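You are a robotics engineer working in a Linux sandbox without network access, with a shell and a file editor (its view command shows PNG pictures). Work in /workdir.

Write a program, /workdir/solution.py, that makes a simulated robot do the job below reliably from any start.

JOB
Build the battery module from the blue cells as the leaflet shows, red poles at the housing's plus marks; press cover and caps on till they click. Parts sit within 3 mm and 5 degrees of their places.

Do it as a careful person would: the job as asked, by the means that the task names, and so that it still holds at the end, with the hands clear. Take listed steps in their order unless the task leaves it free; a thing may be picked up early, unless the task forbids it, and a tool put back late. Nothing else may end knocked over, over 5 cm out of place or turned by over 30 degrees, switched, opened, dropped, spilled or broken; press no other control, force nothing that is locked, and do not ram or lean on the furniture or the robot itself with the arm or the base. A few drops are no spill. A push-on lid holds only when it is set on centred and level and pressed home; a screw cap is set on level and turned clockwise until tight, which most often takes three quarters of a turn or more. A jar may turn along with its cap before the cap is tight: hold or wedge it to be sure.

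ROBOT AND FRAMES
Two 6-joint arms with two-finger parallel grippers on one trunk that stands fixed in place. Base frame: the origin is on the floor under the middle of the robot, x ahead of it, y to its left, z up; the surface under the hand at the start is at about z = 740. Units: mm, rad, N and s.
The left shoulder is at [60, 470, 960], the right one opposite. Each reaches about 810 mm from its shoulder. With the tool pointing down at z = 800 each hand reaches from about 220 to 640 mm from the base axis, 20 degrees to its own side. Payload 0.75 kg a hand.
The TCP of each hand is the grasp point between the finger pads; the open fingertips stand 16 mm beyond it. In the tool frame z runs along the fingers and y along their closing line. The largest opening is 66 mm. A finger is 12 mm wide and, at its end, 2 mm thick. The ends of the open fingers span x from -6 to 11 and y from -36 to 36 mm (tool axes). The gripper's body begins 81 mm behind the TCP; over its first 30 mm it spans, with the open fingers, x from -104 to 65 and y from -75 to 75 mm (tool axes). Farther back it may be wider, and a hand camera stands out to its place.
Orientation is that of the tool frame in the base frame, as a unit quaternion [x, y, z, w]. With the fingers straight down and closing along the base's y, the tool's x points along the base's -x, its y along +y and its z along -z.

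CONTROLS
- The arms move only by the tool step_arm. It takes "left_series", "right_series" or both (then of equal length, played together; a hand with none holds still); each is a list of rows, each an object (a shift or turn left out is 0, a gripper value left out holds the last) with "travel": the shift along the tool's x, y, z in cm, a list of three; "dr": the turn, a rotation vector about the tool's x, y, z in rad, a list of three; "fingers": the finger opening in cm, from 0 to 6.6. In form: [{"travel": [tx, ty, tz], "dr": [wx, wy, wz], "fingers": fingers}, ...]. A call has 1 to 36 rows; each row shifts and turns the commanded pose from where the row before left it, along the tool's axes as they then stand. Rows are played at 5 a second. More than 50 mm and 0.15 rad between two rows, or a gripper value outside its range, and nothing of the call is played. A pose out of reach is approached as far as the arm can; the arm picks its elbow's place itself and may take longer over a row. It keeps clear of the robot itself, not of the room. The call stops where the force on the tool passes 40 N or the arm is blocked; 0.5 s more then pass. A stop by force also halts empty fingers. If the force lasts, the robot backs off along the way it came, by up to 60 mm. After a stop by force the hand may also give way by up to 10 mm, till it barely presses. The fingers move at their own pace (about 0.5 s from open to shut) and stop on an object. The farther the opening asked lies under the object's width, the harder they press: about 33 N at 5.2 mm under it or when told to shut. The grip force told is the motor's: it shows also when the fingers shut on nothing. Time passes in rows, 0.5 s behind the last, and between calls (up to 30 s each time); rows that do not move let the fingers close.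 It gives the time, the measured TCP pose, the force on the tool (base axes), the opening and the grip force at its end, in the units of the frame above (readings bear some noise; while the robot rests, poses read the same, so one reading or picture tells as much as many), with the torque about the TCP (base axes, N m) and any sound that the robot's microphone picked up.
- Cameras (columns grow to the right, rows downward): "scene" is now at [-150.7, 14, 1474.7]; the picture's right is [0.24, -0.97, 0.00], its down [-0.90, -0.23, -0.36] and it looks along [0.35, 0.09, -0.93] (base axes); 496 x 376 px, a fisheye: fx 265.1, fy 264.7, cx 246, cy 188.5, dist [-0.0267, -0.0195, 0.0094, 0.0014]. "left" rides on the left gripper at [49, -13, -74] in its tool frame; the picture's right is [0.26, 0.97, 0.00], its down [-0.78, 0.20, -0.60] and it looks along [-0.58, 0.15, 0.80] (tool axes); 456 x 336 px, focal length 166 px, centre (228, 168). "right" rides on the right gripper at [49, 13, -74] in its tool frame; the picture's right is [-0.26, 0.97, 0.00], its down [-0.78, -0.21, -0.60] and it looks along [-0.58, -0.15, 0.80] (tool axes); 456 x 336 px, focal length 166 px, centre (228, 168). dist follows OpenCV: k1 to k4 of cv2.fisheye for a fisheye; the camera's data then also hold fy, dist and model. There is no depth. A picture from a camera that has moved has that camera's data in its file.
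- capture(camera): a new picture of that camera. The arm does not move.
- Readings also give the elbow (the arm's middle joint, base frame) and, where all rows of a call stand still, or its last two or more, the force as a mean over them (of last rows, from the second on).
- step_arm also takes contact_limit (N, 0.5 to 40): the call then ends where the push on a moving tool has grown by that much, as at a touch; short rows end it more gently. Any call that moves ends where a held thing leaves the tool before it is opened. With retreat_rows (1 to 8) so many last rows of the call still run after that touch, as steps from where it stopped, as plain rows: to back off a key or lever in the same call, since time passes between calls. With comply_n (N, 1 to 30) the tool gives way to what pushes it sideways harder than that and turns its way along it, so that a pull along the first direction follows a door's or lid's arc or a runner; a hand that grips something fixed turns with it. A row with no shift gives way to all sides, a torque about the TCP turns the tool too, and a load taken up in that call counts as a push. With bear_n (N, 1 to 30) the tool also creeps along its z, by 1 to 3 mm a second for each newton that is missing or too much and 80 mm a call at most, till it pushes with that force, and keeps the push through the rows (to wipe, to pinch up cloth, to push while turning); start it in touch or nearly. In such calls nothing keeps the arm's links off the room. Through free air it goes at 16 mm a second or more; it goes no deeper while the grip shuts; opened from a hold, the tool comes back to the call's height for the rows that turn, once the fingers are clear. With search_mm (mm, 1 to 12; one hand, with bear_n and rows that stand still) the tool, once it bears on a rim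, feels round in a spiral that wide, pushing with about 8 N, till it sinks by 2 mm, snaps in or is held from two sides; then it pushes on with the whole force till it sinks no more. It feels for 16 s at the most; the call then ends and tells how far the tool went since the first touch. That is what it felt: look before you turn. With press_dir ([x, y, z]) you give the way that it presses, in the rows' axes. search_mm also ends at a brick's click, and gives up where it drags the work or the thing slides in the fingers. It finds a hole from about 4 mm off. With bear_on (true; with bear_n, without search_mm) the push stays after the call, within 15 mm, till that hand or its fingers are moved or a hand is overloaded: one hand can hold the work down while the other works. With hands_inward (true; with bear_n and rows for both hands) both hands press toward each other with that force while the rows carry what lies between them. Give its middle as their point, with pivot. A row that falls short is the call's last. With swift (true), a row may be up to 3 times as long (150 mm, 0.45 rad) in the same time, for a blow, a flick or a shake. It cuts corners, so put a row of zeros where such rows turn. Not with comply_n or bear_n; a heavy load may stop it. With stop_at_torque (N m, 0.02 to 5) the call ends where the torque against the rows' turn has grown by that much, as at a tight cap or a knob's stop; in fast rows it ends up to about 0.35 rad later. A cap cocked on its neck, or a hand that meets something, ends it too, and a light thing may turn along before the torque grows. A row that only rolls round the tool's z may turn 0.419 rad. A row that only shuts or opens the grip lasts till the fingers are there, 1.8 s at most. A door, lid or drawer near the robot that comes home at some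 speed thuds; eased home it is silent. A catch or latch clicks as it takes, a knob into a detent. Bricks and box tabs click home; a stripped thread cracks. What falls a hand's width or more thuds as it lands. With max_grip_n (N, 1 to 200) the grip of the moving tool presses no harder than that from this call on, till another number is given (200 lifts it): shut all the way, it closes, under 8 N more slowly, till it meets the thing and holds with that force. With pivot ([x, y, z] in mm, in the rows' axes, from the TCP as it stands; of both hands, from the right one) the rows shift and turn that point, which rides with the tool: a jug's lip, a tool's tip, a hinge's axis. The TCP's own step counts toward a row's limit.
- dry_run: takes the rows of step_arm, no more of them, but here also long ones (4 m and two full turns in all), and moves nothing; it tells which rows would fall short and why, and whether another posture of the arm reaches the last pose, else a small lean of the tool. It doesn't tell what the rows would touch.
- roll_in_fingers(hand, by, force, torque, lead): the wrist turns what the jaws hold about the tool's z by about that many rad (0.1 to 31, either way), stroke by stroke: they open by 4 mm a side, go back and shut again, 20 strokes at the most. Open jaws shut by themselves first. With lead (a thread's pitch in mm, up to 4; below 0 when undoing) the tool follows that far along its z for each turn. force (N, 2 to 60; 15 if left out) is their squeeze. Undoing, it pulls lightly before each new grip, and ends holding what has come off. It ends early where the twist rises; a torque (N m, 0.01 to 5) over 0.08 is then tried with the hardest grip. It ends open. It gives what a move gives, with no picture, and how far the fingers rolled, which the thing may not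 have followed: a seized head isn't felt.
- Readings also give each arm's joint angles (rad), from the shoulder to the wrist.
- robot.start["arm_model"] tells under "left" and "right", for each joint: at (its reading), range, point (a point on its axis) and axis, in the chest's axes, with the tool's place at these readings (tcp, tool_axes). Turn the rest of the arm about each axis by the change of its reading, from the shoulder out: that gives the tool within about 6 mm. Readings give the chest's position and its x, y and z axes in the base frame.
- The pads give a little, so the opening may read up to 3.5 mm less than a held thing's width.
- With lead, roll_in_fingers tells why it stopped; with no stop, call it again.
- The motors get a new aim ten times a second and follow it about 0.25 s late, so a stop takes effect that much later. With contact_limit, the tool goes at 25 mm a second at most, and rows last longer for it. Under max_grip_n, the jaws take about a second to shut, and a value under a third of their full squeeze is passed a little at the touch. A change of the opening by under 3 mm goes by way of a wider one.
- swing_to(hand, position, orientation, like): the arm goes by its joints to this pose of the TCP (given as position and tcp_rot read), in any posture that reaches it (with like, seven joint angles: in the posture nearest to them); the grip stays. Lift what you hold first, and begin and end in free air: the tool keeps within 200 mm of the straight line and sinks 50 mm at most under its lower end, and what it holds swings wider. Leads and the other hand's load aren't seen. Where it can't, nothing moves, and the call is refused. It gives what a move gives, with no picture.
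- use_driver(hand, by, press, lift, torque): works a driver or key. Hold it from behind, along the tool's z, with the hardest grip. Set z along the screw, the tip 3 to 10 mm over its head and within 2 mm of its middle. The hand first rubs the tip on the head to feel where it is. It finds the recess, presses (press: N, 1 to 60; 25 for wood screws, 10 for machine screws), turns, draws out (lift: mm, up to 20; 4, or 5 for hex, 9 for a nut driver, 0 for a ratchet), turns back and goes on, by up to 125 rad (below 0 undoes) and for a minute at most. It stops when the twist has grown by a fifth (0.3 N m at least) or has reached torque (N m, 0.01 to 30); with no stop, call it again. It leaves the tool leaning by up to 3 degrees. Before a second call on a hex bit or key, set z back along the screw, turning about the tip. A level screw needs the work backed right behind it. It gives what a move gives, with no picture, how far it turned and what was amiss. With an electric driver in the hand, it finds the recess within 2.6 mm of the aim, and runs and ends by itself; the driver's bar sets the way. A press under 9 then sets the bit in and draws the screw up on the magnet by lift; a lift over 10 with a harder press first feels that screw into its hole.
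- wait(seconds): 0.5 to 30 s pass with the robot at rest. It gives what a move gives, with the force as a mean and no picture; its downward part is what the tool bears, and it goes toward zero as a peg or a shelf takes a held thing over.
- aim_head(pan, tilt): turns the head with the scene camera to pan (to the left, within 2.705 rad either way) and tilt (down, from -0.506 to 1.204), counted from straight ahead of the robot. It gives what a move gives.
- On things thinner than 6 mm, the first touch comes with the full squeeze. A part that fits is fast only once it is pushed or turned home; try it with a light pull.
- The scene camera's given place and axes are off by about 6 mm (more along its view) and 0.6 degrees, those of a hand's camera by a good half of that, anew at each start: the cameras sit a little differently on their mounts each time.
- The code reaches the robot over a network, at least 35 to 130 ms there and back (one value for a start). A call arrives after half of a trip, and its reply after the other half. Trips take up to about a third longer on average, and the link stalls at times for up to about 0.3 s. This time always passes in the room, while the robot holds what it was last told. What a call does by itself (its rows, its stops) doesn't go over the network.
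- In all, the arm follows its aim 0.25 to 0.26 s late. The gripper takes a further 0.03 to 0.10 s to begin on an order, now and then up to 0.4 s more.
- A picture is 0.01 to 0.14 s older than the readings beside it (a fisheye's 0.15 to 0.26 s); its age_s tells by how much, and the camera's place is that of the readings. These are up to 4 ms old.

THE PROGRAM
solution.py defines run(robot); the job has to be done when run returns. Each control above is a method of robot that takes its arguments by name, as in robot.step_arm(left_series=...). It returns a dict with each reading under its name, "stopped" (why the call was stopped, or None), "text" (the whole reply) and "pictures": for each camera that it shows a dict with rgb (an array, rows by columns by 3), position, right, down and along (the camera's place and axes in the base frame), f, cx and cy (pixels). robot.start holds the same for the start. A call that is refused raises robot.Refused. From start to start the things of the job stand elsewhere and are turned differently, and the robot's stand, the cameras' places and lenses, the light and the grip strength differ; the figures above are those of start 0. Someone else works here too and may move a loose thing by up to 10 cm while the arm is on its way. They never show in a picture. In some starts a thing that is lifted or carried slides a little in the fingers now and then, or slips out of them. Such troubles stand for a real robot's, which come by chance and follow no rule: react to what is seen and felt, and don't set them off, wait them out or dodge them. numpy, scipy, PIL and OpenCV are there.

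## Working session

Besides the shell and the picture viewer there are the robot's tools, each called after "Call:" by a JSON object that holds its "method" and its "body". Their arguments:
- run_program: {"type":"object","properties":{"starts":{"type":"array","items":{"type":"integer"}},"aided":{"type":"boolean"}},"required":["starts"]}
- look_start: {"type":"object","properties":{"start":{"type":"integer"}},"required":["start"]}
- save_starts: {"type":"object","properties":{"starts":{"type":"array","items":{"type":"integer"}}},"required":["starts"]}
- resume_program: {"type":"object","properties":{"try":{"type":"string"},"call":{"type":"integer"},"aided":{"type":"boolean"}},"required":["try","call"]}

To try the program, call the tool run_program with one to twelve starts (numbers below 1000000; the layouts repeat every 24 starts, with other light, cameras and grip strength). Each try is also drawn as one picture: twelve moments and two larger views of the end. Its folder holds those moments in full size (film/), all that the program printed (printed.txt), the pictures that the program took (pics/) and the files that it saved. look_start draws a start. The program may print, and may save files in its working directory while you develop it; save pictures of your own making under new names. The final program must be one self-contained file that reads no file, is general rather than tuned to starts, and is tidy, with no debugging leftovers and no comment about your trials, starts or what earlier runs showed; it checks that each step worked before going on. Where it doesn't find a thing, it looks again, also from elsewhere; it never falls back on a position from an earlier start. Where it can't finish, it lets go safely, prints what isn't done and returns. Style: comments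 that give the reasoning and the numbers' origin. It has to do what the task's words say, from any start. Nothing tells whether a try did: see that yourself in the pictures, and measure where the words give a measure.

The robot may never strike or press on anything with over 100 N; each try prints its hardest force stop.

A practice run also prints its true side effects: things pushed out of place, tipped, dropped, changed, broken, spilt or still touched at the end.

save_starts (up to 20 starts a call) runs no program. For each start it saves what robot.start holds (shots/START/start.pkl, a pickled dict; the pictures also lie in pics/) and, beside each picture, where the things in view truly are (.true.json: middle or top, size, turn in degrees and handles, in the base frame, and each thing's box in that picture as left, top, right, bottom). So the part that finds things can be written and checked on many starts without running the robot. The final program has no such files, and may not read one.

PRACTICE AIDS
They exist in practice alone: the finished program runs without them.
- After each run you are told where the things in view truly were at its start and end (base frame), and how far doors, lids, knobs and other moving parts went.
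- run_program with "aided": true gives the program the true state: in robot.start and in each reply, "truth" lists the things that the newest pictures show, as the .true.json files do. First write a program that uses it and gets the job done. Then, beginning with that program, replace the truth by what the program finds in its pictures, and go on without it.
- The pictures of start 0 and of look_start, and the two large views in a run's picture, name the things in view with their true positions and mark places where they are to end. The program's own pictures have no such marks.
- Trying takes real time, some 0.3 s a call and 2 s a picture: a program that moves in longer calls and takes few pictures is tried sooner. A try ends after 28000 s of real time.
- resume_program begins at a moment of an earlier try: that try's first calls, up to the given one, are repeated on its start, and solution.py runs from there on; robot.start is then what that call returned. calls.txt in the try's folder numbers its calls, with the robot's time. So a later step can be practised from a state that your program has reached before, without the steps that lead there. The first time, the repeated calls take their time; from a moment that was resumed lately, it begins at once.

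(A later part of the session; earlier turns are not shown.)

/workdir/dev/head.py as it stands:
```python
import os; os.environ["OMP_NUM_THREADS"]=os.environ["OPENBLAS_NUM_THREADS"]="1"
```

Call:
{"method": "run_program", "body": {"starts": [288,289,290,291,292,293,294,295,296,297,298,299], "aided": true}}

```text
start 288: the program ran to its end; ended at 995 s after 406 calls; force stops 0; side effects: none; picture: runs/028_start288/film.png
truly, at the start (base frame, mm): blue cell middle [395.0, 269.0, 794.0], turned -140.0 degrees; blue cell middle [400.0, 365.0, 797.0], turned 28.0 degrees; blue cell middle [345.0, 490.0, 797.0], turned 90.0 degrees; blue cell middle [529.0, 227.0, 791.0], turned -114.0 degrees; blue cell middle [485.0, 405.0, 797.0], turned 90.0 degrees; blue cell middle [637.0, 462.0, 791.0], turned -175.0 degrees; busbar carrier middle [474.0, -289.0, 760.0], turned -9.0 degrees; copper strap middle [419.0, -342.0, 745.0], turned -74.0 degrees; copper strap middle [450.0, -103.0, 745.0], turned -71.0 degrees; copper strap middle [295.0, 60.0, 745.0], turned 172.0 degrees; copper strap middle [291.0, 20.0, 745.0], turned 158.0 degrees; copper strap middle [320.0, 233.0, 745.0], turned -69.0 degrees; silver strap middle [347.0, -30.0, 745.0], turned -95.0 degrees; busbar cover middle [274.0, -326.0, 748.0], turned 98.0 degrees; red pole cap middle [524.0, 114.0, 750.0], turned 73.0 degrees; black pole cap middle [399.0, -89.0, 750.0], turned 105.0 degrees
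truly, at the end (base frame, mm): blue cell middle [435.0, 85.0, 801.0], turned 90.0 degrees; blue cell middle [435.0, 115.0, 801.0], turned -90.0 degrees; blue cell middle [435.0, 175.0, 801.0], turned -89.0 degrees; blue cell middle [435.0, 144.0, 801.0], turned 90.0 degrees; blue cell middle [435.0, 55.0, 801.0], turned -90.0 degrees; blue cell middle [435.0, 25.0, 801.0], turned 90.0 degrees; busbar carrier middle [435.0, 99.0, 849.0], turned -89.0 degrees; copper strap middle [451.0, 159.0, 850.0], turned -91.0 degrees; silver strap middle [419.0, 189.0, 850.0], turned 92.0 degrees; busbar cover middle [435.0, 99.0, 852.0], turned -89.0 degrees; red pole cap middle [418.0, 204.0, 857.0], turned 103.0 degrees; mica strip middle [290.0, 815.0, 751.0], turned -89.0 degrees; mica strip middle [375.0, 815.0, 751.0], turned -90.0 degrees
The module is built.

start 289: the program ran to its end; ended at 681 s after 242 calls; force stops 0; side effects: none; picture: runs/028_start289/film.png
truly, at the start (base frame, mm): blue cell middle [454.0, 276.0, 797.0], turned -160.0 degrees; blue cell middle [397.0, 396.0, 797.0], turned -86.0 degrees; blue cell middle [431.0, 531.0, 753.0], turned -78.0 degrees; blue cell middle [648.0, 301.0, 791.0], turned -141.0 degrees; blue cell middle [535.0, 355.0, 797.0], turned 90.0 degrees; blue cell middle [653.0, 405.0, 791.0], turned -125.0 degrees; busbar carrier middle [577.0, -250.0, 761.0], turned -90.0 degrees; copper strap middle [318.0, -85.0, 745.0], turned 5.0 degrees; copper strap middle [397.0, -356.0, 745.0], turned -14.0 degrees; copper strap middle [570.0, 88.0, 745.0], turned -127.0 degrees; copper strap middle [360.0, -120.0, 745.0], turned -5.0 degrees; silver strap middle [337.0, 156.0, 745.0], turned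 91.0 degrees; silver strap middle [607.0, 203.0, 745.0], turned 67.0 degrees; busbar cover middle [438.0, -245.0, 748.0], turned -170.0 degrees; red pole cap middle [301.0, 295.0, 750.0], turned 83.0 degrees; black pole cap middle [331.0, -13.0, 750.0], turned 115.0 degrees
truly, at the end (base frame, mm): blue cell middle [624.0, 45.0, 753.0], turned -51.0 degrees; blue cell middle [486.0, 65.0, 801.0], turned -90.0 degrees; blue cell middle [486.0, 35.0, 801.0], turned 90.0 degrees; blue cell middle [486.0, 4.0, 801.0], turned -90.0 degrees; blue cell middle [485.0, 126.0, 801.0], turned -90.0 degrees; blue cell middle [485.0, 95.0, 801.0], turned 90.0 degrees; busbar carrier middle [577.0, -250.0, 761.0], turned -90.0 degrees; copper strap middle [598.0, -68.0, 745.0], turned -116.0 degrees; copper strap middle [397.0, -356.0, 745.0], turned -14.0 degrees; copper strap middle [360.0, -120.0, 745.0], turned -5.0 degrees; busbar cover middle [438.0, -245.0, 748.0], turned -170.0 degrees; mica strip middle [340.0, 765.0, 751.0], turned -89.0 degrees; mica strip middle [425.0, 765.0, 751.0], turned -89.0 degrees
Not done: cell, carrier, copper strap, copper strap, copper strap, copper strap, copper strap, silver strap, silver strap, cover, red cap, black cap

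start 290: the program ran to its end; ended at 912 s after 332 calls; force stops 0; side effects: none; picture: runs/028_start290/film.png
truly, at the start (base frame, mm): blue cell middle [395.0, 170.0, 797.0], turned -90.0 degrees; blue cell middle [395.0, 255.0, 797.0], turned -90.0 degrees; blue cell middle [409.0, 434.0, 753.0], turned 72.0 degrees; blue cell middle [637.0, 221.0, 791.0], turned 44.0 degrees; blue cell middle [535.0, 255.0, 797.0], turned 90.0 degrees; blue cell middle [642.0, 327.0, 753.0], turned 16.0 degrees; busbar carrier middle [346.0, -142.0, 751.0], turned -92.0 degrees; copper strap middle [345.0, -441.0, 745.0], turned 105.0 degrees; copper strap middle [555.0, -190.0, 745.0], turned 67.0 degrees; copper strap middle [634.0, -376.0, 745.0], turned 76.0 degrees; copper strap middle [387.0, -165.0, 745.0], turned -170.0 degrees; copper strap middle [339.0, -12.0, 745.0], turned 49.0 degrees; silver strap middle [480.0, -206.0, 745.0], turned -159.0 degrees; silver strap middle [391.0, -103.0, 745.0], turned -67.0 degrees; busbar cover middle [490.0, -377.0, 748.0], turned -79.0 degrees; red pole cap middle [276.0, -231.0, 750.0], turned -84.0 degrees
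truly, at the end (base frame, mm): blue cell middle [486.0, 25.0, 801.0], turned -90.0 degrees; blue cell middle [782.0, 220.0, 753.0], turned -162.0 degrees; blue cell middle [485.0, -35.0, 801.0], turned -90.0 degrees; blue cell middle [486.0, -64.0, 801.0], turned 90.0 degrees; blue cell middle [485.0, -94.0, 801.0], turned -90.0 degrees; blue cell middle [485.0, -4.0, 801.0], turned 90.0 degrees; busbar carrier middle [346.0, -142.0, 751.0], turned -92.0 degrees; copper strap middle [345.0, -441.0, 745.0], turned 105.0 degrees; silver strap middle [480.0, -206.0, 745.0], turned -159.0 degrees; busbar cover middle [490.0, -377.0, 748.0], turned -79.0 degrees; mica strip middle [340.0, 665.0, 751.0], turned -89.0 degrees; mica strip middle [425.0, 665.0, 751.0], turned -89.0 degrees; end block middle [340.0, 840.0, 756.0], turned -90.0 degrees
Not done: cell, carrier, copper strap, copper strap, copper strap, copper strap, copper strap, silver strap, silver strap, cover, red cap, black cap

start 291: the program ran to its end; ended at 1091 s after 447 calls; force stops 0; side effects: none; picture: runs/028_start291/film.png
truly, at the start (base frame, mm): blue cell middle [352.0, 292.0, 791.0], turned 132.0 degrees; blue cell middle [395.0, 455.0, 797.0], turned -90.0 degrees; blue cell middle [322.0, 602.0, 791.0], turned -141.0 degrees; blue cell middle [602.0, 336.0, 791.0], turned -34.0 degrees; blue cell middle [477.0, 423.0, 797.0], turned -63.0 degrees; blue cell middle [653.0, 535.0, 791.0], turned 112.0 degrees; busbar carrier middle [581.0, -122.0, 761.0], turned 83.0 degrees; copper strap middle [616.0, 152.0, 745.0], turned 92.0 degrees; copper strap middle [328.0, 35.0, 745.0], turned 33.0 degrees; copper strap middle [465.0, -300.0, 745.0],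 turned 136.0 degrees; copper strap middle [339.0, -144.0, 745.0], turned -62.0 degrees; copper strap middle [544.0, -116.0, 745.0], turned -81.0 degrees; silver strap middle [358.0, -79.0, 745.0], turned -50.0 degrees; silver strap middle [583.0, 78.0, 745.0], turned -112.0 degrees; busbar cover middle [464.0, -119.0, 748.0], turned -83.0 degrees; black pole cap middle [607.0, 250.0, 750.0], turned 33.0 degrees
truly, at the end (base frame, mm): blue cell middle [486.0, 75.0, 801.0], turned 90.0 degrees; blue cell middle [486.0, 195.0, 801.0], turned 91.0 degrees; blue cell middle [486.0, 165.0, 801.0], turned -90.0 degrees; blue cell middle [486.0, 105.0, 801.0], turned -90.0 degrees; blue cell middle [486.0, 225.0, 801.0], turned -90.0 degrees; blue cell middle [486.0, 135.0, 801.0], turned 90.0 degrees; busbar carrier middle [486.0, 149.0, 849.0], turned -90.0 degrees; silver strap middle [471.0, 60.0, 850.0], turned -89.0 degrees; busbar cover middle [486.0, 149.0, 852.0], turned 90.0 degrees; black pole cap middle [471.0, 44.0, 857.0], turned 27.0 degrees
The module is built.

start 292: the program ran to its end; ended at 1290 s after 497 calls; force stops 0; side effects: none; picture: runs/028_start292/film.png
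truly, at the start (base frame, mm): blue cell middle [345.0, 220.0, 797.0], turned -90.0 degrees; blue cell middle [360.0, 270.0, 797.0], turned -99.0 degrees; blue cell middle [407.0, 456.0, 791.0], turned 139.0 degrees; blue cell middle [485.0, 220.0, 797.0], turned -90.0 degrees; blue cell middle [586.0, 285.0, 791.0], turned 51.0 degrees; blue cell middle [581.0, 416.0, 791.0], turned -33.0 degrees; busbar carrier middle [411.0, -397.0, 756.0], turned 178.0 degrees; copper strap middle [252.0, -353.0, 745.0], turned 70.0 degrees; copper strap middle [303.0, -153.0, 745.0], turned 42.0 degrees; copper strap middle [308.0, -248.0, 745.0], turned 111.0 degrees; copper strap middle [332.0, -79.0, 745.0], turned -141.0 degrees; copper strap middle [264.0, -54.0, 745.0], turned -78.0 degrees; silver strap middle [318.0, 123.0, 745.0], turned 149.0 degrees; silver strap middle [324.0, 17.0, 745.0], turned -16.0 degrees; busbar cover middle [395.0, -254.0, 748.0], turned 88.0 degrees; red pole cap middle [557.0, -112.0, 750.0], turned 30.0 degrees
truly, at the end (base frame, mm): blue cell middle [435.0, -15.0, 801.0], turned 90.0 degrees; blue cell middle [435.0, -45.0, 801.0], turned -90.0 degrees; blue cell middle [435.0, 75.0, 801.0], turned -91.0 degrees; blue cell middle [435.0, 15.0, 801.0], turned -91.0 degrees; blue cell middle [434.0, -76.0, 801.0], turned 90.0 degrees; blue cell middle [435.0, 45.0, 801.0], turned 90.0 degrees; busbar carrier middle [435.0, 0.0, 849.0], turned -91.0 degrees; copper strap middle [419.0, -30.0, 850.0], turned -90.0 degrees; copper strap middle [451.0, -61.0, 850.0], turned 88.0 degrees; silver strap middle [418.0, -90.0, 850.0], turned 89.0 degrees; busbar cover middle [435.0, 0.0, 852.0], turned -91.0 degrees; red pole cap middle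 [421.0, 105.0, 857.0], turned 119.0 degrees; mica strip middle [290.0, 715.0, 751.0], turned -89.0 degrees; mica strip middle [375.0, 715.0, 751.0], turned -90.0 degrees; mica strip middle [460.0, 715.0, 751.0], turned -89.0 degrees
The module is built.

start 293: the program ran to its end; ended at 1015 s after 355 calls; force stops 0; side effects: none; picture: runs/028_start293/film.png
truly, at the start (base frame, mm): blue cell middle [341.0, 2.0, 791.0], turned 98.0 degrees; blue cell middle [395.0, 255.0, 797.0], turned -90.0 degrees; blue cell middle [483.0, 214.0, 797.0], turned -59.0 degrees; blue cell middle [648.0, 164.0, 791.0], turned 112.0 degrees; blue cell middle [573.0, 292.0, 797.0], turned -153.0 degrees; blue cell middle [555.0, 426.0, 753.0], turned -136.0 degrees; busbar carrier middle [577.0, -350.0, 761.0], turned -90.0 degrees; copper strap middle [499.0, -505.0, 745.0], turned 156.0 degrees; copper strap middle [457.0, -285.0, 745.0], turned -97.0 degrees; copper strap middle [379.0, -208.0, 745.0], turned 70.0 degrees; copper strap middle [311.0, -75.0, 745.0], turned 119.0 degrees; copper strap middle [368.0, -462.0, 745.0], turned 52.0 degrees; silver strap middle [397.0, -34.0, 745.0], turned 82.0 degrees; silver strap middle [381.0, -119.0, 745.0], turned 64.0 degrees; busbar cover middle [313.0, -286.0, 748.0], turned -91.0 degrees; red pole cap middle [609.0, -52.0, 750.0], turned -88.0 degrees
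truly, at the end (base frame, mm): blue cell middle [485.0, -95.0, 801.0], turned -89.0 degrees; blue cell middle [486.0, -65.0, 801.0], turned 90.0 degrees; blue cell middle [486.0, 25.0, 801.0], turned -90.0 degrees; blue cell middle [485.0, -5.0, 801.0], turned 90.0 degrees; blue cell middle [486.0, -35.0, 801.0], turned -90.0 degrees; blue cell middle [438.0, -19.0, 775.0], turned 1.0 degrees; busbar carrier middle [577.0, -350.0, 761.0], turned -90.0 degrees; copper strap middle [457.0, -285.0, 745.0], turned -97.0 degrees; copper strap middle [379.0, -208.0, 745.0], turned 70.0 degrees; copper strap middle [311.0, -75.0, 745.0], turned 119.0 degrees; copper strap middle [368.0, -462.0, 745.0], turned 52.0 degrees; silver strap middle [429.0, -391.0, 745.0], turned 71.0 degrees; silver strap middle [381.0, -119.0, 745.0], turned 64.0 degrees; busbar cover middle [313.0, -286.0, 748.0], turned -91.0 degrees; red pole cap middle [509.0, -319.0, 750.0], turned -67.0 degrees; mica strip middle [340.0, 665.0, 751.0], turned -89.0 degrees
Not done: cell, carrier, copper strap, copper strap, copper strap, copper strap, copper strap, silver strap, silver strap, cover, red cap, black cap

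start 294: the program ran to its end; ended at 1302 s after 521 calls; force stops 0; side effects: none; picture: runs/028_start294/film.png
truly, at the start (base frame, mm): blue cell middle [331.0, 212.0, 791.0], turned 58.0 degrees; blue cell middle [282.0, 392.0, 753.0], turned 20.0 degrees; blue cell middle [536.0, 527.0, 791.0], turned -99.0 degrees; blue cell middle [502.0, 214.0, 797.0], turned -143.0 degrees; blue cell middle [458.0, 290.0, 797.0], turned -92.0 degrees; blue cell middle [613.0, 419.0, 791.0], turned -80.0 degrees; busbar carrier middle [595.0, -54.0, 756.0], turned 95.0 degrees; copper strap middle [409.0, -269.0, 745.0], turned -155.0 degrees; copper strap middle [414.0, -195.0, 745.0], turned -105.0 degrees; copper strap middle [371.0, 19.0, 745.0], turned 53.0 degrees; copper strap middle [340.0, -225.0, 745.0], turned -49.0 degrees; silver strap middle [310.0, 73.0, 745.0], turned -102.0 degrees; silver strap middle [377.0, -92.0, 745.0], turned -15.0 degrees; busbar cover middle [502.0, -211.0, 748.0], turned 92.0 degrees; red pole cap middle [733.0, 331.0, 750.0], turned 67.0 degrees; black pole cap middle [382.0, -37.0, 750.0], turned -92.0 degrees
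truly, at the end (base frame, mm): blue cell middle [485.0, 125.0, 801.0], turned -90.0 degrees; blue cell middle [485.0, 34.0, 801.0], turned 90.0 degrees; blue cell middle [485.0, -25.0, 801.0], turned 90.0 degrees; blue cell middle [485.0, 95.0, 801.0], turned 90.0 degrees; blue cell middle [485.0, 4.0, 801.0], turned -90.0 degrees; blue cell middle [485.0, 64.0, 801.0], turned -90.0 degrees; busbar carrier middle [486.0, 50.0, 849.0], turned -90.0 degrees; copper strap middle [501.0, 111.0, 850.0], turned -91.0 degrees; silver strap middle [471.0, 140.0, 850.0], turned -91.0 degrees; busbar cover middle [486.0, 50.0, 852.0], turned 90.0 degrees; red pole cap middle [470.0, 155.0, 857.0], turned -23.0 degrees; black pole cap middle [469.0, -55.0, 857.0], turned 20.0 degrees; mica strip middle [340.0, 765.0, 751.0], turned -89.0 degrees; mica strip middle [425.0, 765.0, 751.0], turned -89.0 degrees
The module is built.

start 295: the program ran to its end; ended at 1039 s after 435 calls; force stops 0; side effects: none; picture: runs/028_start295/film.png
truly, at the start (base frame, mm): blue cell middle [245.0, 228.0, 753.0], turned -85.0 degrees; blue cell middle [395.0, 267.0, 797.0], turned -45.0 degrees; blue cell middle [375.0, 470.0, 791.0], turned 74.0 degrees; blue cell middle [592.0, 161.0, 753.0], turned 170.0 degrees; blue cell middle [639.0, 227.0, 791.0], turned -3.0 degrees; blue cell middle [589.0, 341.0, 791.0], turned 98.0 degrees; busbar carrier middle [554.0, -83.0, 749.0], turned 89.0 degrees; copper strap middle [298.0, -265.0, 745.0], turned -73.0 degrees; copper strap middle [602.0, -336.0, 745.0], turned 129.0 degrees; copper strap middle [292.0, -382.0, 745.0], turned 39.0 degrees; copper strap middle [479.0, -255.0, 745.0], turned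 78.0 degrees; copper strap middle [282.0, -154.0, 745.0], turned 180.0 degrees; busbar cover middle [404.0, -247.0, 748.0], turned -76.0 degrees; red pole cap middle [341.0, 153.0, 750.0], turned 178.0 degrees; black pole cap middle [268.0, -8.0, 750.0], turned 11.0 degrees; module housing middle [435.0, 0.0, 793.0], turned -90.0 degrees
truly, at the end (base frame, mm): blue cell middle [435.0, -75.0, 801.0], turned 90.0 degrees; blue cell middle [435.0, -45.0, 801.0], turned -90.0 degrees; blue cell middle [436.0, 75.0, 801.0], turned -90.0 degrees; blue cell middle [436.0, -15.0, 801.0], turned 91.0 degrees; blue cell middle [436.0, 45.0, 801.0], turned 90.0 degrees; blue cell middle [436.0, 15.0, 801.0], turned -90.0 degrees; busbar carrier middle [436.0, 0.0, 849.0], turned -90.0 degrees; copper strap middle [452.0, 60.0, 850.0], turned -91.0 degrees; silver strap middle [421.0, 90.0, 850.0], turned 90.0 degrees; busbar cover middle [436.0, 0.0, 852.0], turned -90.0 degrees; red pole cap middle [420.0, 105.0, 857.0], turned -13.0 degrees; black pole cap middle [420.0, -105.0, 857.0], turned -42.0 degrees; mica strip middle [290.0, 715.0, 751.0], turned -89.0 degrees; mica strip middle [375.0, 715.0, 751.0], turned -90.0 degrees; mica strip middle [460.0, 715.0, 751.0], turned -89.0 degrees
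The module is built.

start 296: the program ran to its end; ended at 1305 s after 555 calls; force stops 0; side effects: none; picture: runs/028_start296/film.png
truly, at the start (base frame, mm): blue cell middle [325.0, 216.0, 791.0], turned 25.0 degrees; blue cell middle [445.0, 396.0, 797.0], turned 66.0 degrees; blue cell middle [396.0, 532.0, 791.0], turned 118.0 degrees; blue cell middle [608.0, 154.0, 791.0], turned -89.0 degrees; blue cell middle [559.0, 391.0, 797.0], turned 72.0 degrees; blue cell middle [614.0, 459.0, 791.0], turned 21.0 degrees; busbar carrier middle [331.0, -33.0, 749.0], turned 89.0 degrees; copper strap middle [383.0, -207.0, 745.0], turned 1.0 degrees; copper strap middle [388.0, -23.0, 745.0], turned 59.0 degrees; copper strap middle [561.0, -231.0, 745.0], turned 167.0 degrees; copper strap middle [372.0, -279.0, 745.0], turned -62.0 degrees; copper strap middle [499.0, -346.0, 745.0], turned -137.0 degrees; silver strap middle [317.0, -196.0, 745.0], turned -166.0 degrees; silver strap middle [414.0, -386.0, 745.0], turned -43.0 degrees; busbar cover middle [467.0, -197.0, 748.0], turned -85.0 degrees; red pole cap middle [329.0, 112.0, 750.0], turned -124.0 degrees
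truly, at the end (base frame, mm): blue cell middle [486.0, 35.0, 801.0], turned 90.0 degrees; blue cell middle [486.0, 65.0, 801.0], turned -90.0 degrees; blue cell middle [485.0, -25.0, 801.0], turned 90.0 degrees; blue cell middle [485.0, 95.0, 801.0], turned 90.0 degrees; blue cell middle [486.0, 5.0, 801.0], turned -91.0 degrees; blue cell middle [486.0, 126.0, 801.0], turned -90.0 degrees; busbar carrier middle [485.0, 51.0, 849.0], turned -90.0 degrees; silver strap middle [469.0, -40.0, 850.0], turned -93.0 degrees; busbar cover middle [485.0, 51.0, 852.0], turned -90.0 degrees; black pole cap middle [469.0, -54.0, 857.0], turned -79.0 degrees; mica strip middle [340.0, 765.0, 751.0], turned -89.0 degrees; mica strip middle [425.0, 765.0, 751.0], turned -90.0 degrees
The module is built.

start 297: the program ran to its end; ended at 1446 s after 569 calls; force stops 0; side effects: none; picture: runs/028_start297/film.png
truly, at the start (base frame, mm): blue cell middle [467.0, 276.0, 797.0], turned -175.0 degrees; blue cell middle [395.0, 255.0, 797.0], turned -90.0 degrees; blue cell middle [394.0, 438.0, 753.0], turned 94.0 degrees; blue cell middle [589.0, 60.0, 791.0], turned 47.0 degrees; blue cell middle [701.0, 251.0, 791.0], turned -167.0 degrees; blue cell middle [632.0, 342.0, 791.0], turned -79.0 degrees; busbar carrier middle [593.0, -257.0, 761.0], turned -84.0 degrees; copper strap middle [606.0, -15.0, 745.0], turned 105.0 degrees; copper strap middle [397.0, -122.0, 745.0], turned -119.0 degrees; copper strap middle [551.0, -201.0, 745.0], turned 59.0 degrees; copper strap middle [333.0, 23.0, 745.0], turned 77.0 degrees; copper strap middle [325.0, -220.0, 745.0], turned 151.0 degrees; silver strap middle [307.0, -124.0, 745.0], turned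 141.0 degrees; silver strap middle [336.0, -56.0, 745.0], turned 28.0 degrees; busbar cover middle [391.0, -387.0, 748.0], turned 85.0 degrees; red pole cap middle [299.0, 203.0, 750.0], turned 62.0 degrees
truly, at the end (base frame, mm): blue cell middle [485.0, 25.0, 801.0], turned -89.0 degrees; blue cell middle [485.0, -35.0, 801.0], turned -90.0 degrees; blue cell middle [485.0, -95.0, 801.0], turned -89.0 degrees; blue cell middle [485.0, -125.0, 801.0], turned 90.0 degrees; blue cell middle [485.0, -64.0, 801.0], turned 90.0 degrees; blue cell middle [485.0, -5.0, 801.0], turned 90.0 degrees; busbar carrier middle [485.0, -50.0, 849.0], turned -91.0 degrees; silver strap middle [470.0, 40.0, 850.0], turned 89.0 degrees; busbar cover middle [485.0, -50.0, 852.0], turned -91.0 degrees; red pole cap middle [471.0, 55.0, 857.0], turned 147.0 degrees; black pole cap middle [467.0, -155.0, 857.0], turned -33.0 degrees; mica strip middle [340.0, 665.0, 751.0], turned -89.0 degrees; mica strip middle [425.0, 665.0, 751.0], turned -90.0 degrees; end block middle [340.0, 840.0, 756.0], turned -90.0 degrees; mica strip middle [510.0, 665.0, 751.0], turned -89.0 degrees
The module is built.

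start 298: the program ran to its end; ended at 976 s after 336 calls; force stops 0; side effects: none; picture: runs/028_start298/film.png
truly, at the start (base frame, mm): blue cell middle [428.0, 253.0, 797.0], turned -84.0 degrees; blue cell middle [515.0, 298.0, 797.0], turned 110.0 degrees; blue cell middle [453.0, 501.0, 791.0], turned 156.0 degrees; blue cell middle [687.0, 192.0, 753.0], turned -171.0 degrees; blue cell middle [684.0, 297.0, 791.0], turned 176.0 degrees; blue cell middle [598.0, 479.0, 753.0], turned -79.0 degrees; busbar carrier middle [398.0, -275.0, 749.0], turned -162.0 degrees; copper strap middle [434.0, -450.0, 745.0], turned -41.0 degrees; copper strap middle [403.0, -74.0, 745.0], turned -88.0 degrees; copper strap middle [451.0, -96.0, 745.0], turned -73.0 degrees; copper strap middle [588.0, -248.0, 745.0], turned 22.0 degrees; copper strap middle [373.0, -408.0, 745.0], turned 88.0 degrees; silver strap middle [551.0, -187.0, 745.0], turned 85.0 degrees; silver strap middle [444.0, -325.0, 745.0], turned 95.0 degrees; busbar cover middle [663.0, -98.0, 748.0], turned 85.0 degrees; red pole cap middle [411.0, 24.0, 750.0], turned -144.0 degrees
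truly, at the end (base frame, mm): blue cell middle [536.0, -45.0, 801.0], turned -90.0 degrees; blue cell middle [536.0, 14.0, 801.0], turned -90.0 degrees; blue cell middle [535.0, 75.0, 801.0], turned -91.0 degrees; blue cell middle [535.0, -15.0, 801.0], turned 90.0 degrees; blue cell middle [535.0, 44.0, 801.0], turned 90.0 degrees; blue cell middle [636.0, 4.0, 756.0], turned 0.0 degrees; busbar carrier middle [398.0, -275.0, 749.0], turned -162.0 degrees; copper strap middle [434.0, -450.0, 745.0], turned -41.0 degrees; copper strap middle [588.0, -248.0, 745.0], turned 22.0 degrees; copper strap middle [373.0, -408.0, 745.0], turned 88.0 degrees; silver strap middle [444.0, -325.0, 745.0], turned 95.0 degrees; busbar cover middle [565.0, -353.0, 748.0], turned -124.0 degrees; mica strip middle [390.0, 715.0, 751.0], turned -89.0 degrees; mica strip middle [475.0, 715.0, 751.0], turned -90.0 degrees
Not done: cell, carrier, copper strap, copper strap, copper strap, copper strap, copper strap, silver strap, silver strap, cover, red cap, black cap

start 299: the program ran to its end; ended at 1166 s after 477 calls; force stops 0; side effects: none; picture: runs/028_start299/film.png
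truly, at the start (base frame, mm): blue cell middle [321.0, 14.0, 791.0], turned 36.0 degrees; blue cell middle [470.0, 235.0, 797.0], turned -106.0 degrees; blue cell middle [395.0, 340.0, 797.0], turned 90.0 degrees; blue cell middle [678.0, 159.0, 791.0], turned 74.0 degrees; blue cell middle [638.0, 239.0, 791.0], turned 110.0 degrees; blue cell middle [631.0, 314.0, 791.0], turned 111.0 degrees; busbar carrier middle [577.0, -350.0, 761.0], turned -90.0 degrees; copper strap middle [572.0, 14.0, 745.0], turned -92.0 degrees; copper strap middle [395.0, -182.0, 745.0], turned 93.0 degrees; copper strap middle [322.0, -334.0, 745.0], turned 95.0 degrees; copper strap middle [457.0, -495.0, 745.0], turned 42.0 degrees; copper strap middle [606.0, -122.0, 745.0], turned -180.0 degrees; silver strap middle [489.0, -254.0, 745.0], turned 24.0 degrees; silver strap middle [341.0, -163.0, 745.0], turned 55.0 degrees; busbar cover middle [403.0, -305.0, 748.0], turned -89.0 degrees; red pole cap middle [300.0, 163.0, 750.0], turned -76.0 degrees
truly, at the end (base frame, mm): blue cell middle [485.0, 25.0, 801.0], turned -90.0 degrees; blue cell middle [485.0, -125.0, 801.0], turned 89.0 degrees; blue cell middle [486.0, -36.0, 801.0], turned -90.0 degrees; blue cell middle [485.0, -66.0, 801.0], turned 90.0 degrees; blue cell middle [485.0, -5.0, 801.0], turned 90.0 degrees; blue cell middle [486.0, -95.0, 801.0], turned -90.0 degrees; busbar carrier middle [485.0, -50.0, 849.0], turned -90.0 degrees; copper strap middle [501.0, 10.0, 850.0], turned -90.0 degrees; silver strap middle [470.0, 40.0, 850.0], turned -92.0 degrees; busbar cover middle [485.0, -50.0, 852.0], turned -90.0 degrees; red pole cap middle [469.0, 55.0, 857.0], turned 75.0 degrees; mica strip middle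 [340.0, 665.0, 751.0], turned -89.0 degrees; mica strip middle [425.0, 665.0, 751.0], turned -90.0 degrees; end block middle [340.0, 840.0, 756.0], turned -90.0 degrees
The module is built.
```

```bash
cd /workdir; for s in 289 290 293 298; do echo == $s; grep -E "Setback|SEARCHED|PUSH|DOUBT" runs/028_start$s/trace.txt | sed -E 's/np.float64//g; s/->.*true/ true/' | cut -c1-120 | uniq | head -14; done
```

```text
== 289
Setback: STAGED DROP cell [  8.  35. 151.]
SEARCHED cell [494.1  82.1   0. ]  true [-66. 144.   7.] yaw -87 tilt 90 err [ 2.   0.4 -2.7]
Setback: STAGED DROP cell [127. -15. 228.]
SEARCHED cell [613.4 126.9   0. ]  true [  5. 138.   7.] yaw 39 tilt 90 err [ 0.8 -0.1  3. ]
 PUSH cell [621.8  44.5 755.5] 165.38 327.38
Setback: the cell can't be reached
SEARCHED cell [621.8  44.5 755.5]  true [  5. 138.   7.] yaw 39 tilt 90 err [ 2.5 -1.7  1.2]
 PUSH cell [620.2  42.9 753.7] 172.33 427.72
Setback: the cell can't be reached
SEARCHED cell [620.2  42.9 753.7]  true [  5. 138.   7.] yaw 39 tilt 90 err [ 1.6 -0.   1.9]
 PUSH cell [621.9  43.7 754.5] 164.16 325.21
Setback: the cell can't be reached
SEARCHED cell [621.9  43.7 754.5]  true [  5. 138.   7.] yaw 39 tilt 90 err [1.1 0.9 1.9]
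 PUSH cell [622.8  44.3 754.5] 167.66 431.88
== 290
Setback: STAGED DROP cell [ 13. 136. 131.]
SEARCHED cell [504.5 104.5   0. ]  true [-225.  218.    7.] yaw 17 tilt 90 err [-22.4 -15.1  13.5]
Setback: stopped in row 10 (left hand): the held thing left the tool; the commanded pose is now the measured one
SEARCHED cell [508.7 102.6   0. ]  true [-197.  145.    7.] yaw -77 tilt 90 err [-1.3 -0.6  1.9]
Setback: the cell is not where it was
SEARCHED cell [682.9 234.4 775.9]  true [-224.  250.    7.] yaw 47 tilt 90 err [-0.3  1.1  2.2]
Setback: STAGED DROP cell [ 97. 346.  80.]
SEARCHED cell [580.1 326.    0. ]  true [-404.  117.   19.] yaw -70 tilt 90 err [ 1.   1.3 -0.6]
Setback: something is in the way of the right hand
 PUSH cell [746.2 182.6 752.8] 285.14 7.32
SEARCHED cell [791.5 258.9 758.7]  true [-270.  297.    7.] yaw -72 tilt 90 err [-1.2 -0.2  3.2]
 PUSH cell [792.4 229.8 755. ] 187.66 411.42
Setback: the cell can't be reached
SEARCHED cell [792.4 229.8 755. ]  true [-270.  297.    7.] yaw -72 tilt 90 err [-0.4  0.8  1.9]
== 293
Setback: STAGED DROP cell [ 47. 112. 141.]
SEARCHED cell [530.   66.9   0. ]  true [-158.  110.    7.] yaw 47 tilt 90 err [-0.6  0.1  0.1]
Setback: the cell lies otherwise than was thought
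Setback: the cell does not sit in its place
Setback: something is in the way of the left hand
Setback: the cell did not stay where it was put
SEARCHED cell [640.6 275.  749.1]  true [-31. -47.  29.] yaw -89 tilt 90 err [-0.2  0.2 -0.3]
 PUSH cell [433.8 -21.  775.5] 153.82 152.57
Setback: the cell can't be reached
SEARCHED cell [433.8 -21.  775.5]  true [-31. -47.  29.] yaw -89 tilt 90 err [1.3 0.1 2. ]
 PUSH cell [434.  -22.8 776.7] 153.59 153.25
Setback: the cell can't be reached
SEARCHED cell [434.  -22.8 776.7]  true [-31. -47.  29.] yaw -89 tilt 90 err [ 0.5 -0.9  2.3]
 PUSH cell [433.  -22.  776.9] 154.23 152.91
== 298
Setback: STAGED DROP cover [  64. -255.   81.]
SEARCHED cover [ 570.9 -240.9    0. ]  true [249.  65.   5.] yaw -89 tilt 2 err [ 0.8  0.9 -2.5]
Setback: STAGED DROP cell [107. 150. 146.]
SEARCHED cell [613.8 179.7   0. ]  true [ -4. 101.  10.] yaw -90 tilt 93 err [ 1.2  2.  -0.2]
Setback: stopped in row 7 (left hand): the held thing left the tool; the commanded pose is now the measured one
SEARCHED cell [437.3 265.6   0. ]  true [-255. -107.   51.] yaw 7 tilt 0 err [0.3 0.7 0.1]
Setback: something is in the way of the left hand
Setback: STAGED DROP cell [-80.  52. 101.]
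SEARCHED cell [464.4  63.9   0. ]  true [ -80. -205.    7.] yaw -61 tilt 90 err [-0.5  0.5  4. ]
Setback: the cell is not where it was
SEARCHED cell [673.5 195.  764.9]  true [-283.  175.    7.] yaw 8 tilt 90 err [ 0.1 -0.3  2.9]
 PUSH cell [645.8   7.7 756.1] 160.86 inf
Setback: the cell can't be reached
SEARCHED cell [645.8   7.7 756.1]  true [ -4. 101.  10.] yaw -90 tilt 93 err [ 2.2 -0.1 -2.3]
```

```bash
cd /workdir && ls && wc -l src/*.py && diff -rq src /tmp/src_027; cat build.sh
```

```text
build.sh
dev
lst.py
pics
runs
shots
solution.py
src
start0
   154 src/a_geometry.py
   243 src/b_shapes.py
   269 src/c_pictures.py
   594 src/d_world.py
   306 src/e_plans.py
   206 src/f_arms.py
   495 src/g_job.py
  2267 total
#!/bin/bash
# build.sh [tail]: concatenates src/*.py (and a dev-only tail) into solution.py; without a tail the note() lines are dropped
cd /workdir; cat src/*.py > dev/sol.py
if [ -n "$1" ]; then cat dev/head.py src/*.py "$@" > solution.py; else cat src/*.py | grep -v '^ *note(' > solution.py; fi
python3 -c "import ast;ast.parse(open('solution.py').read())"
```

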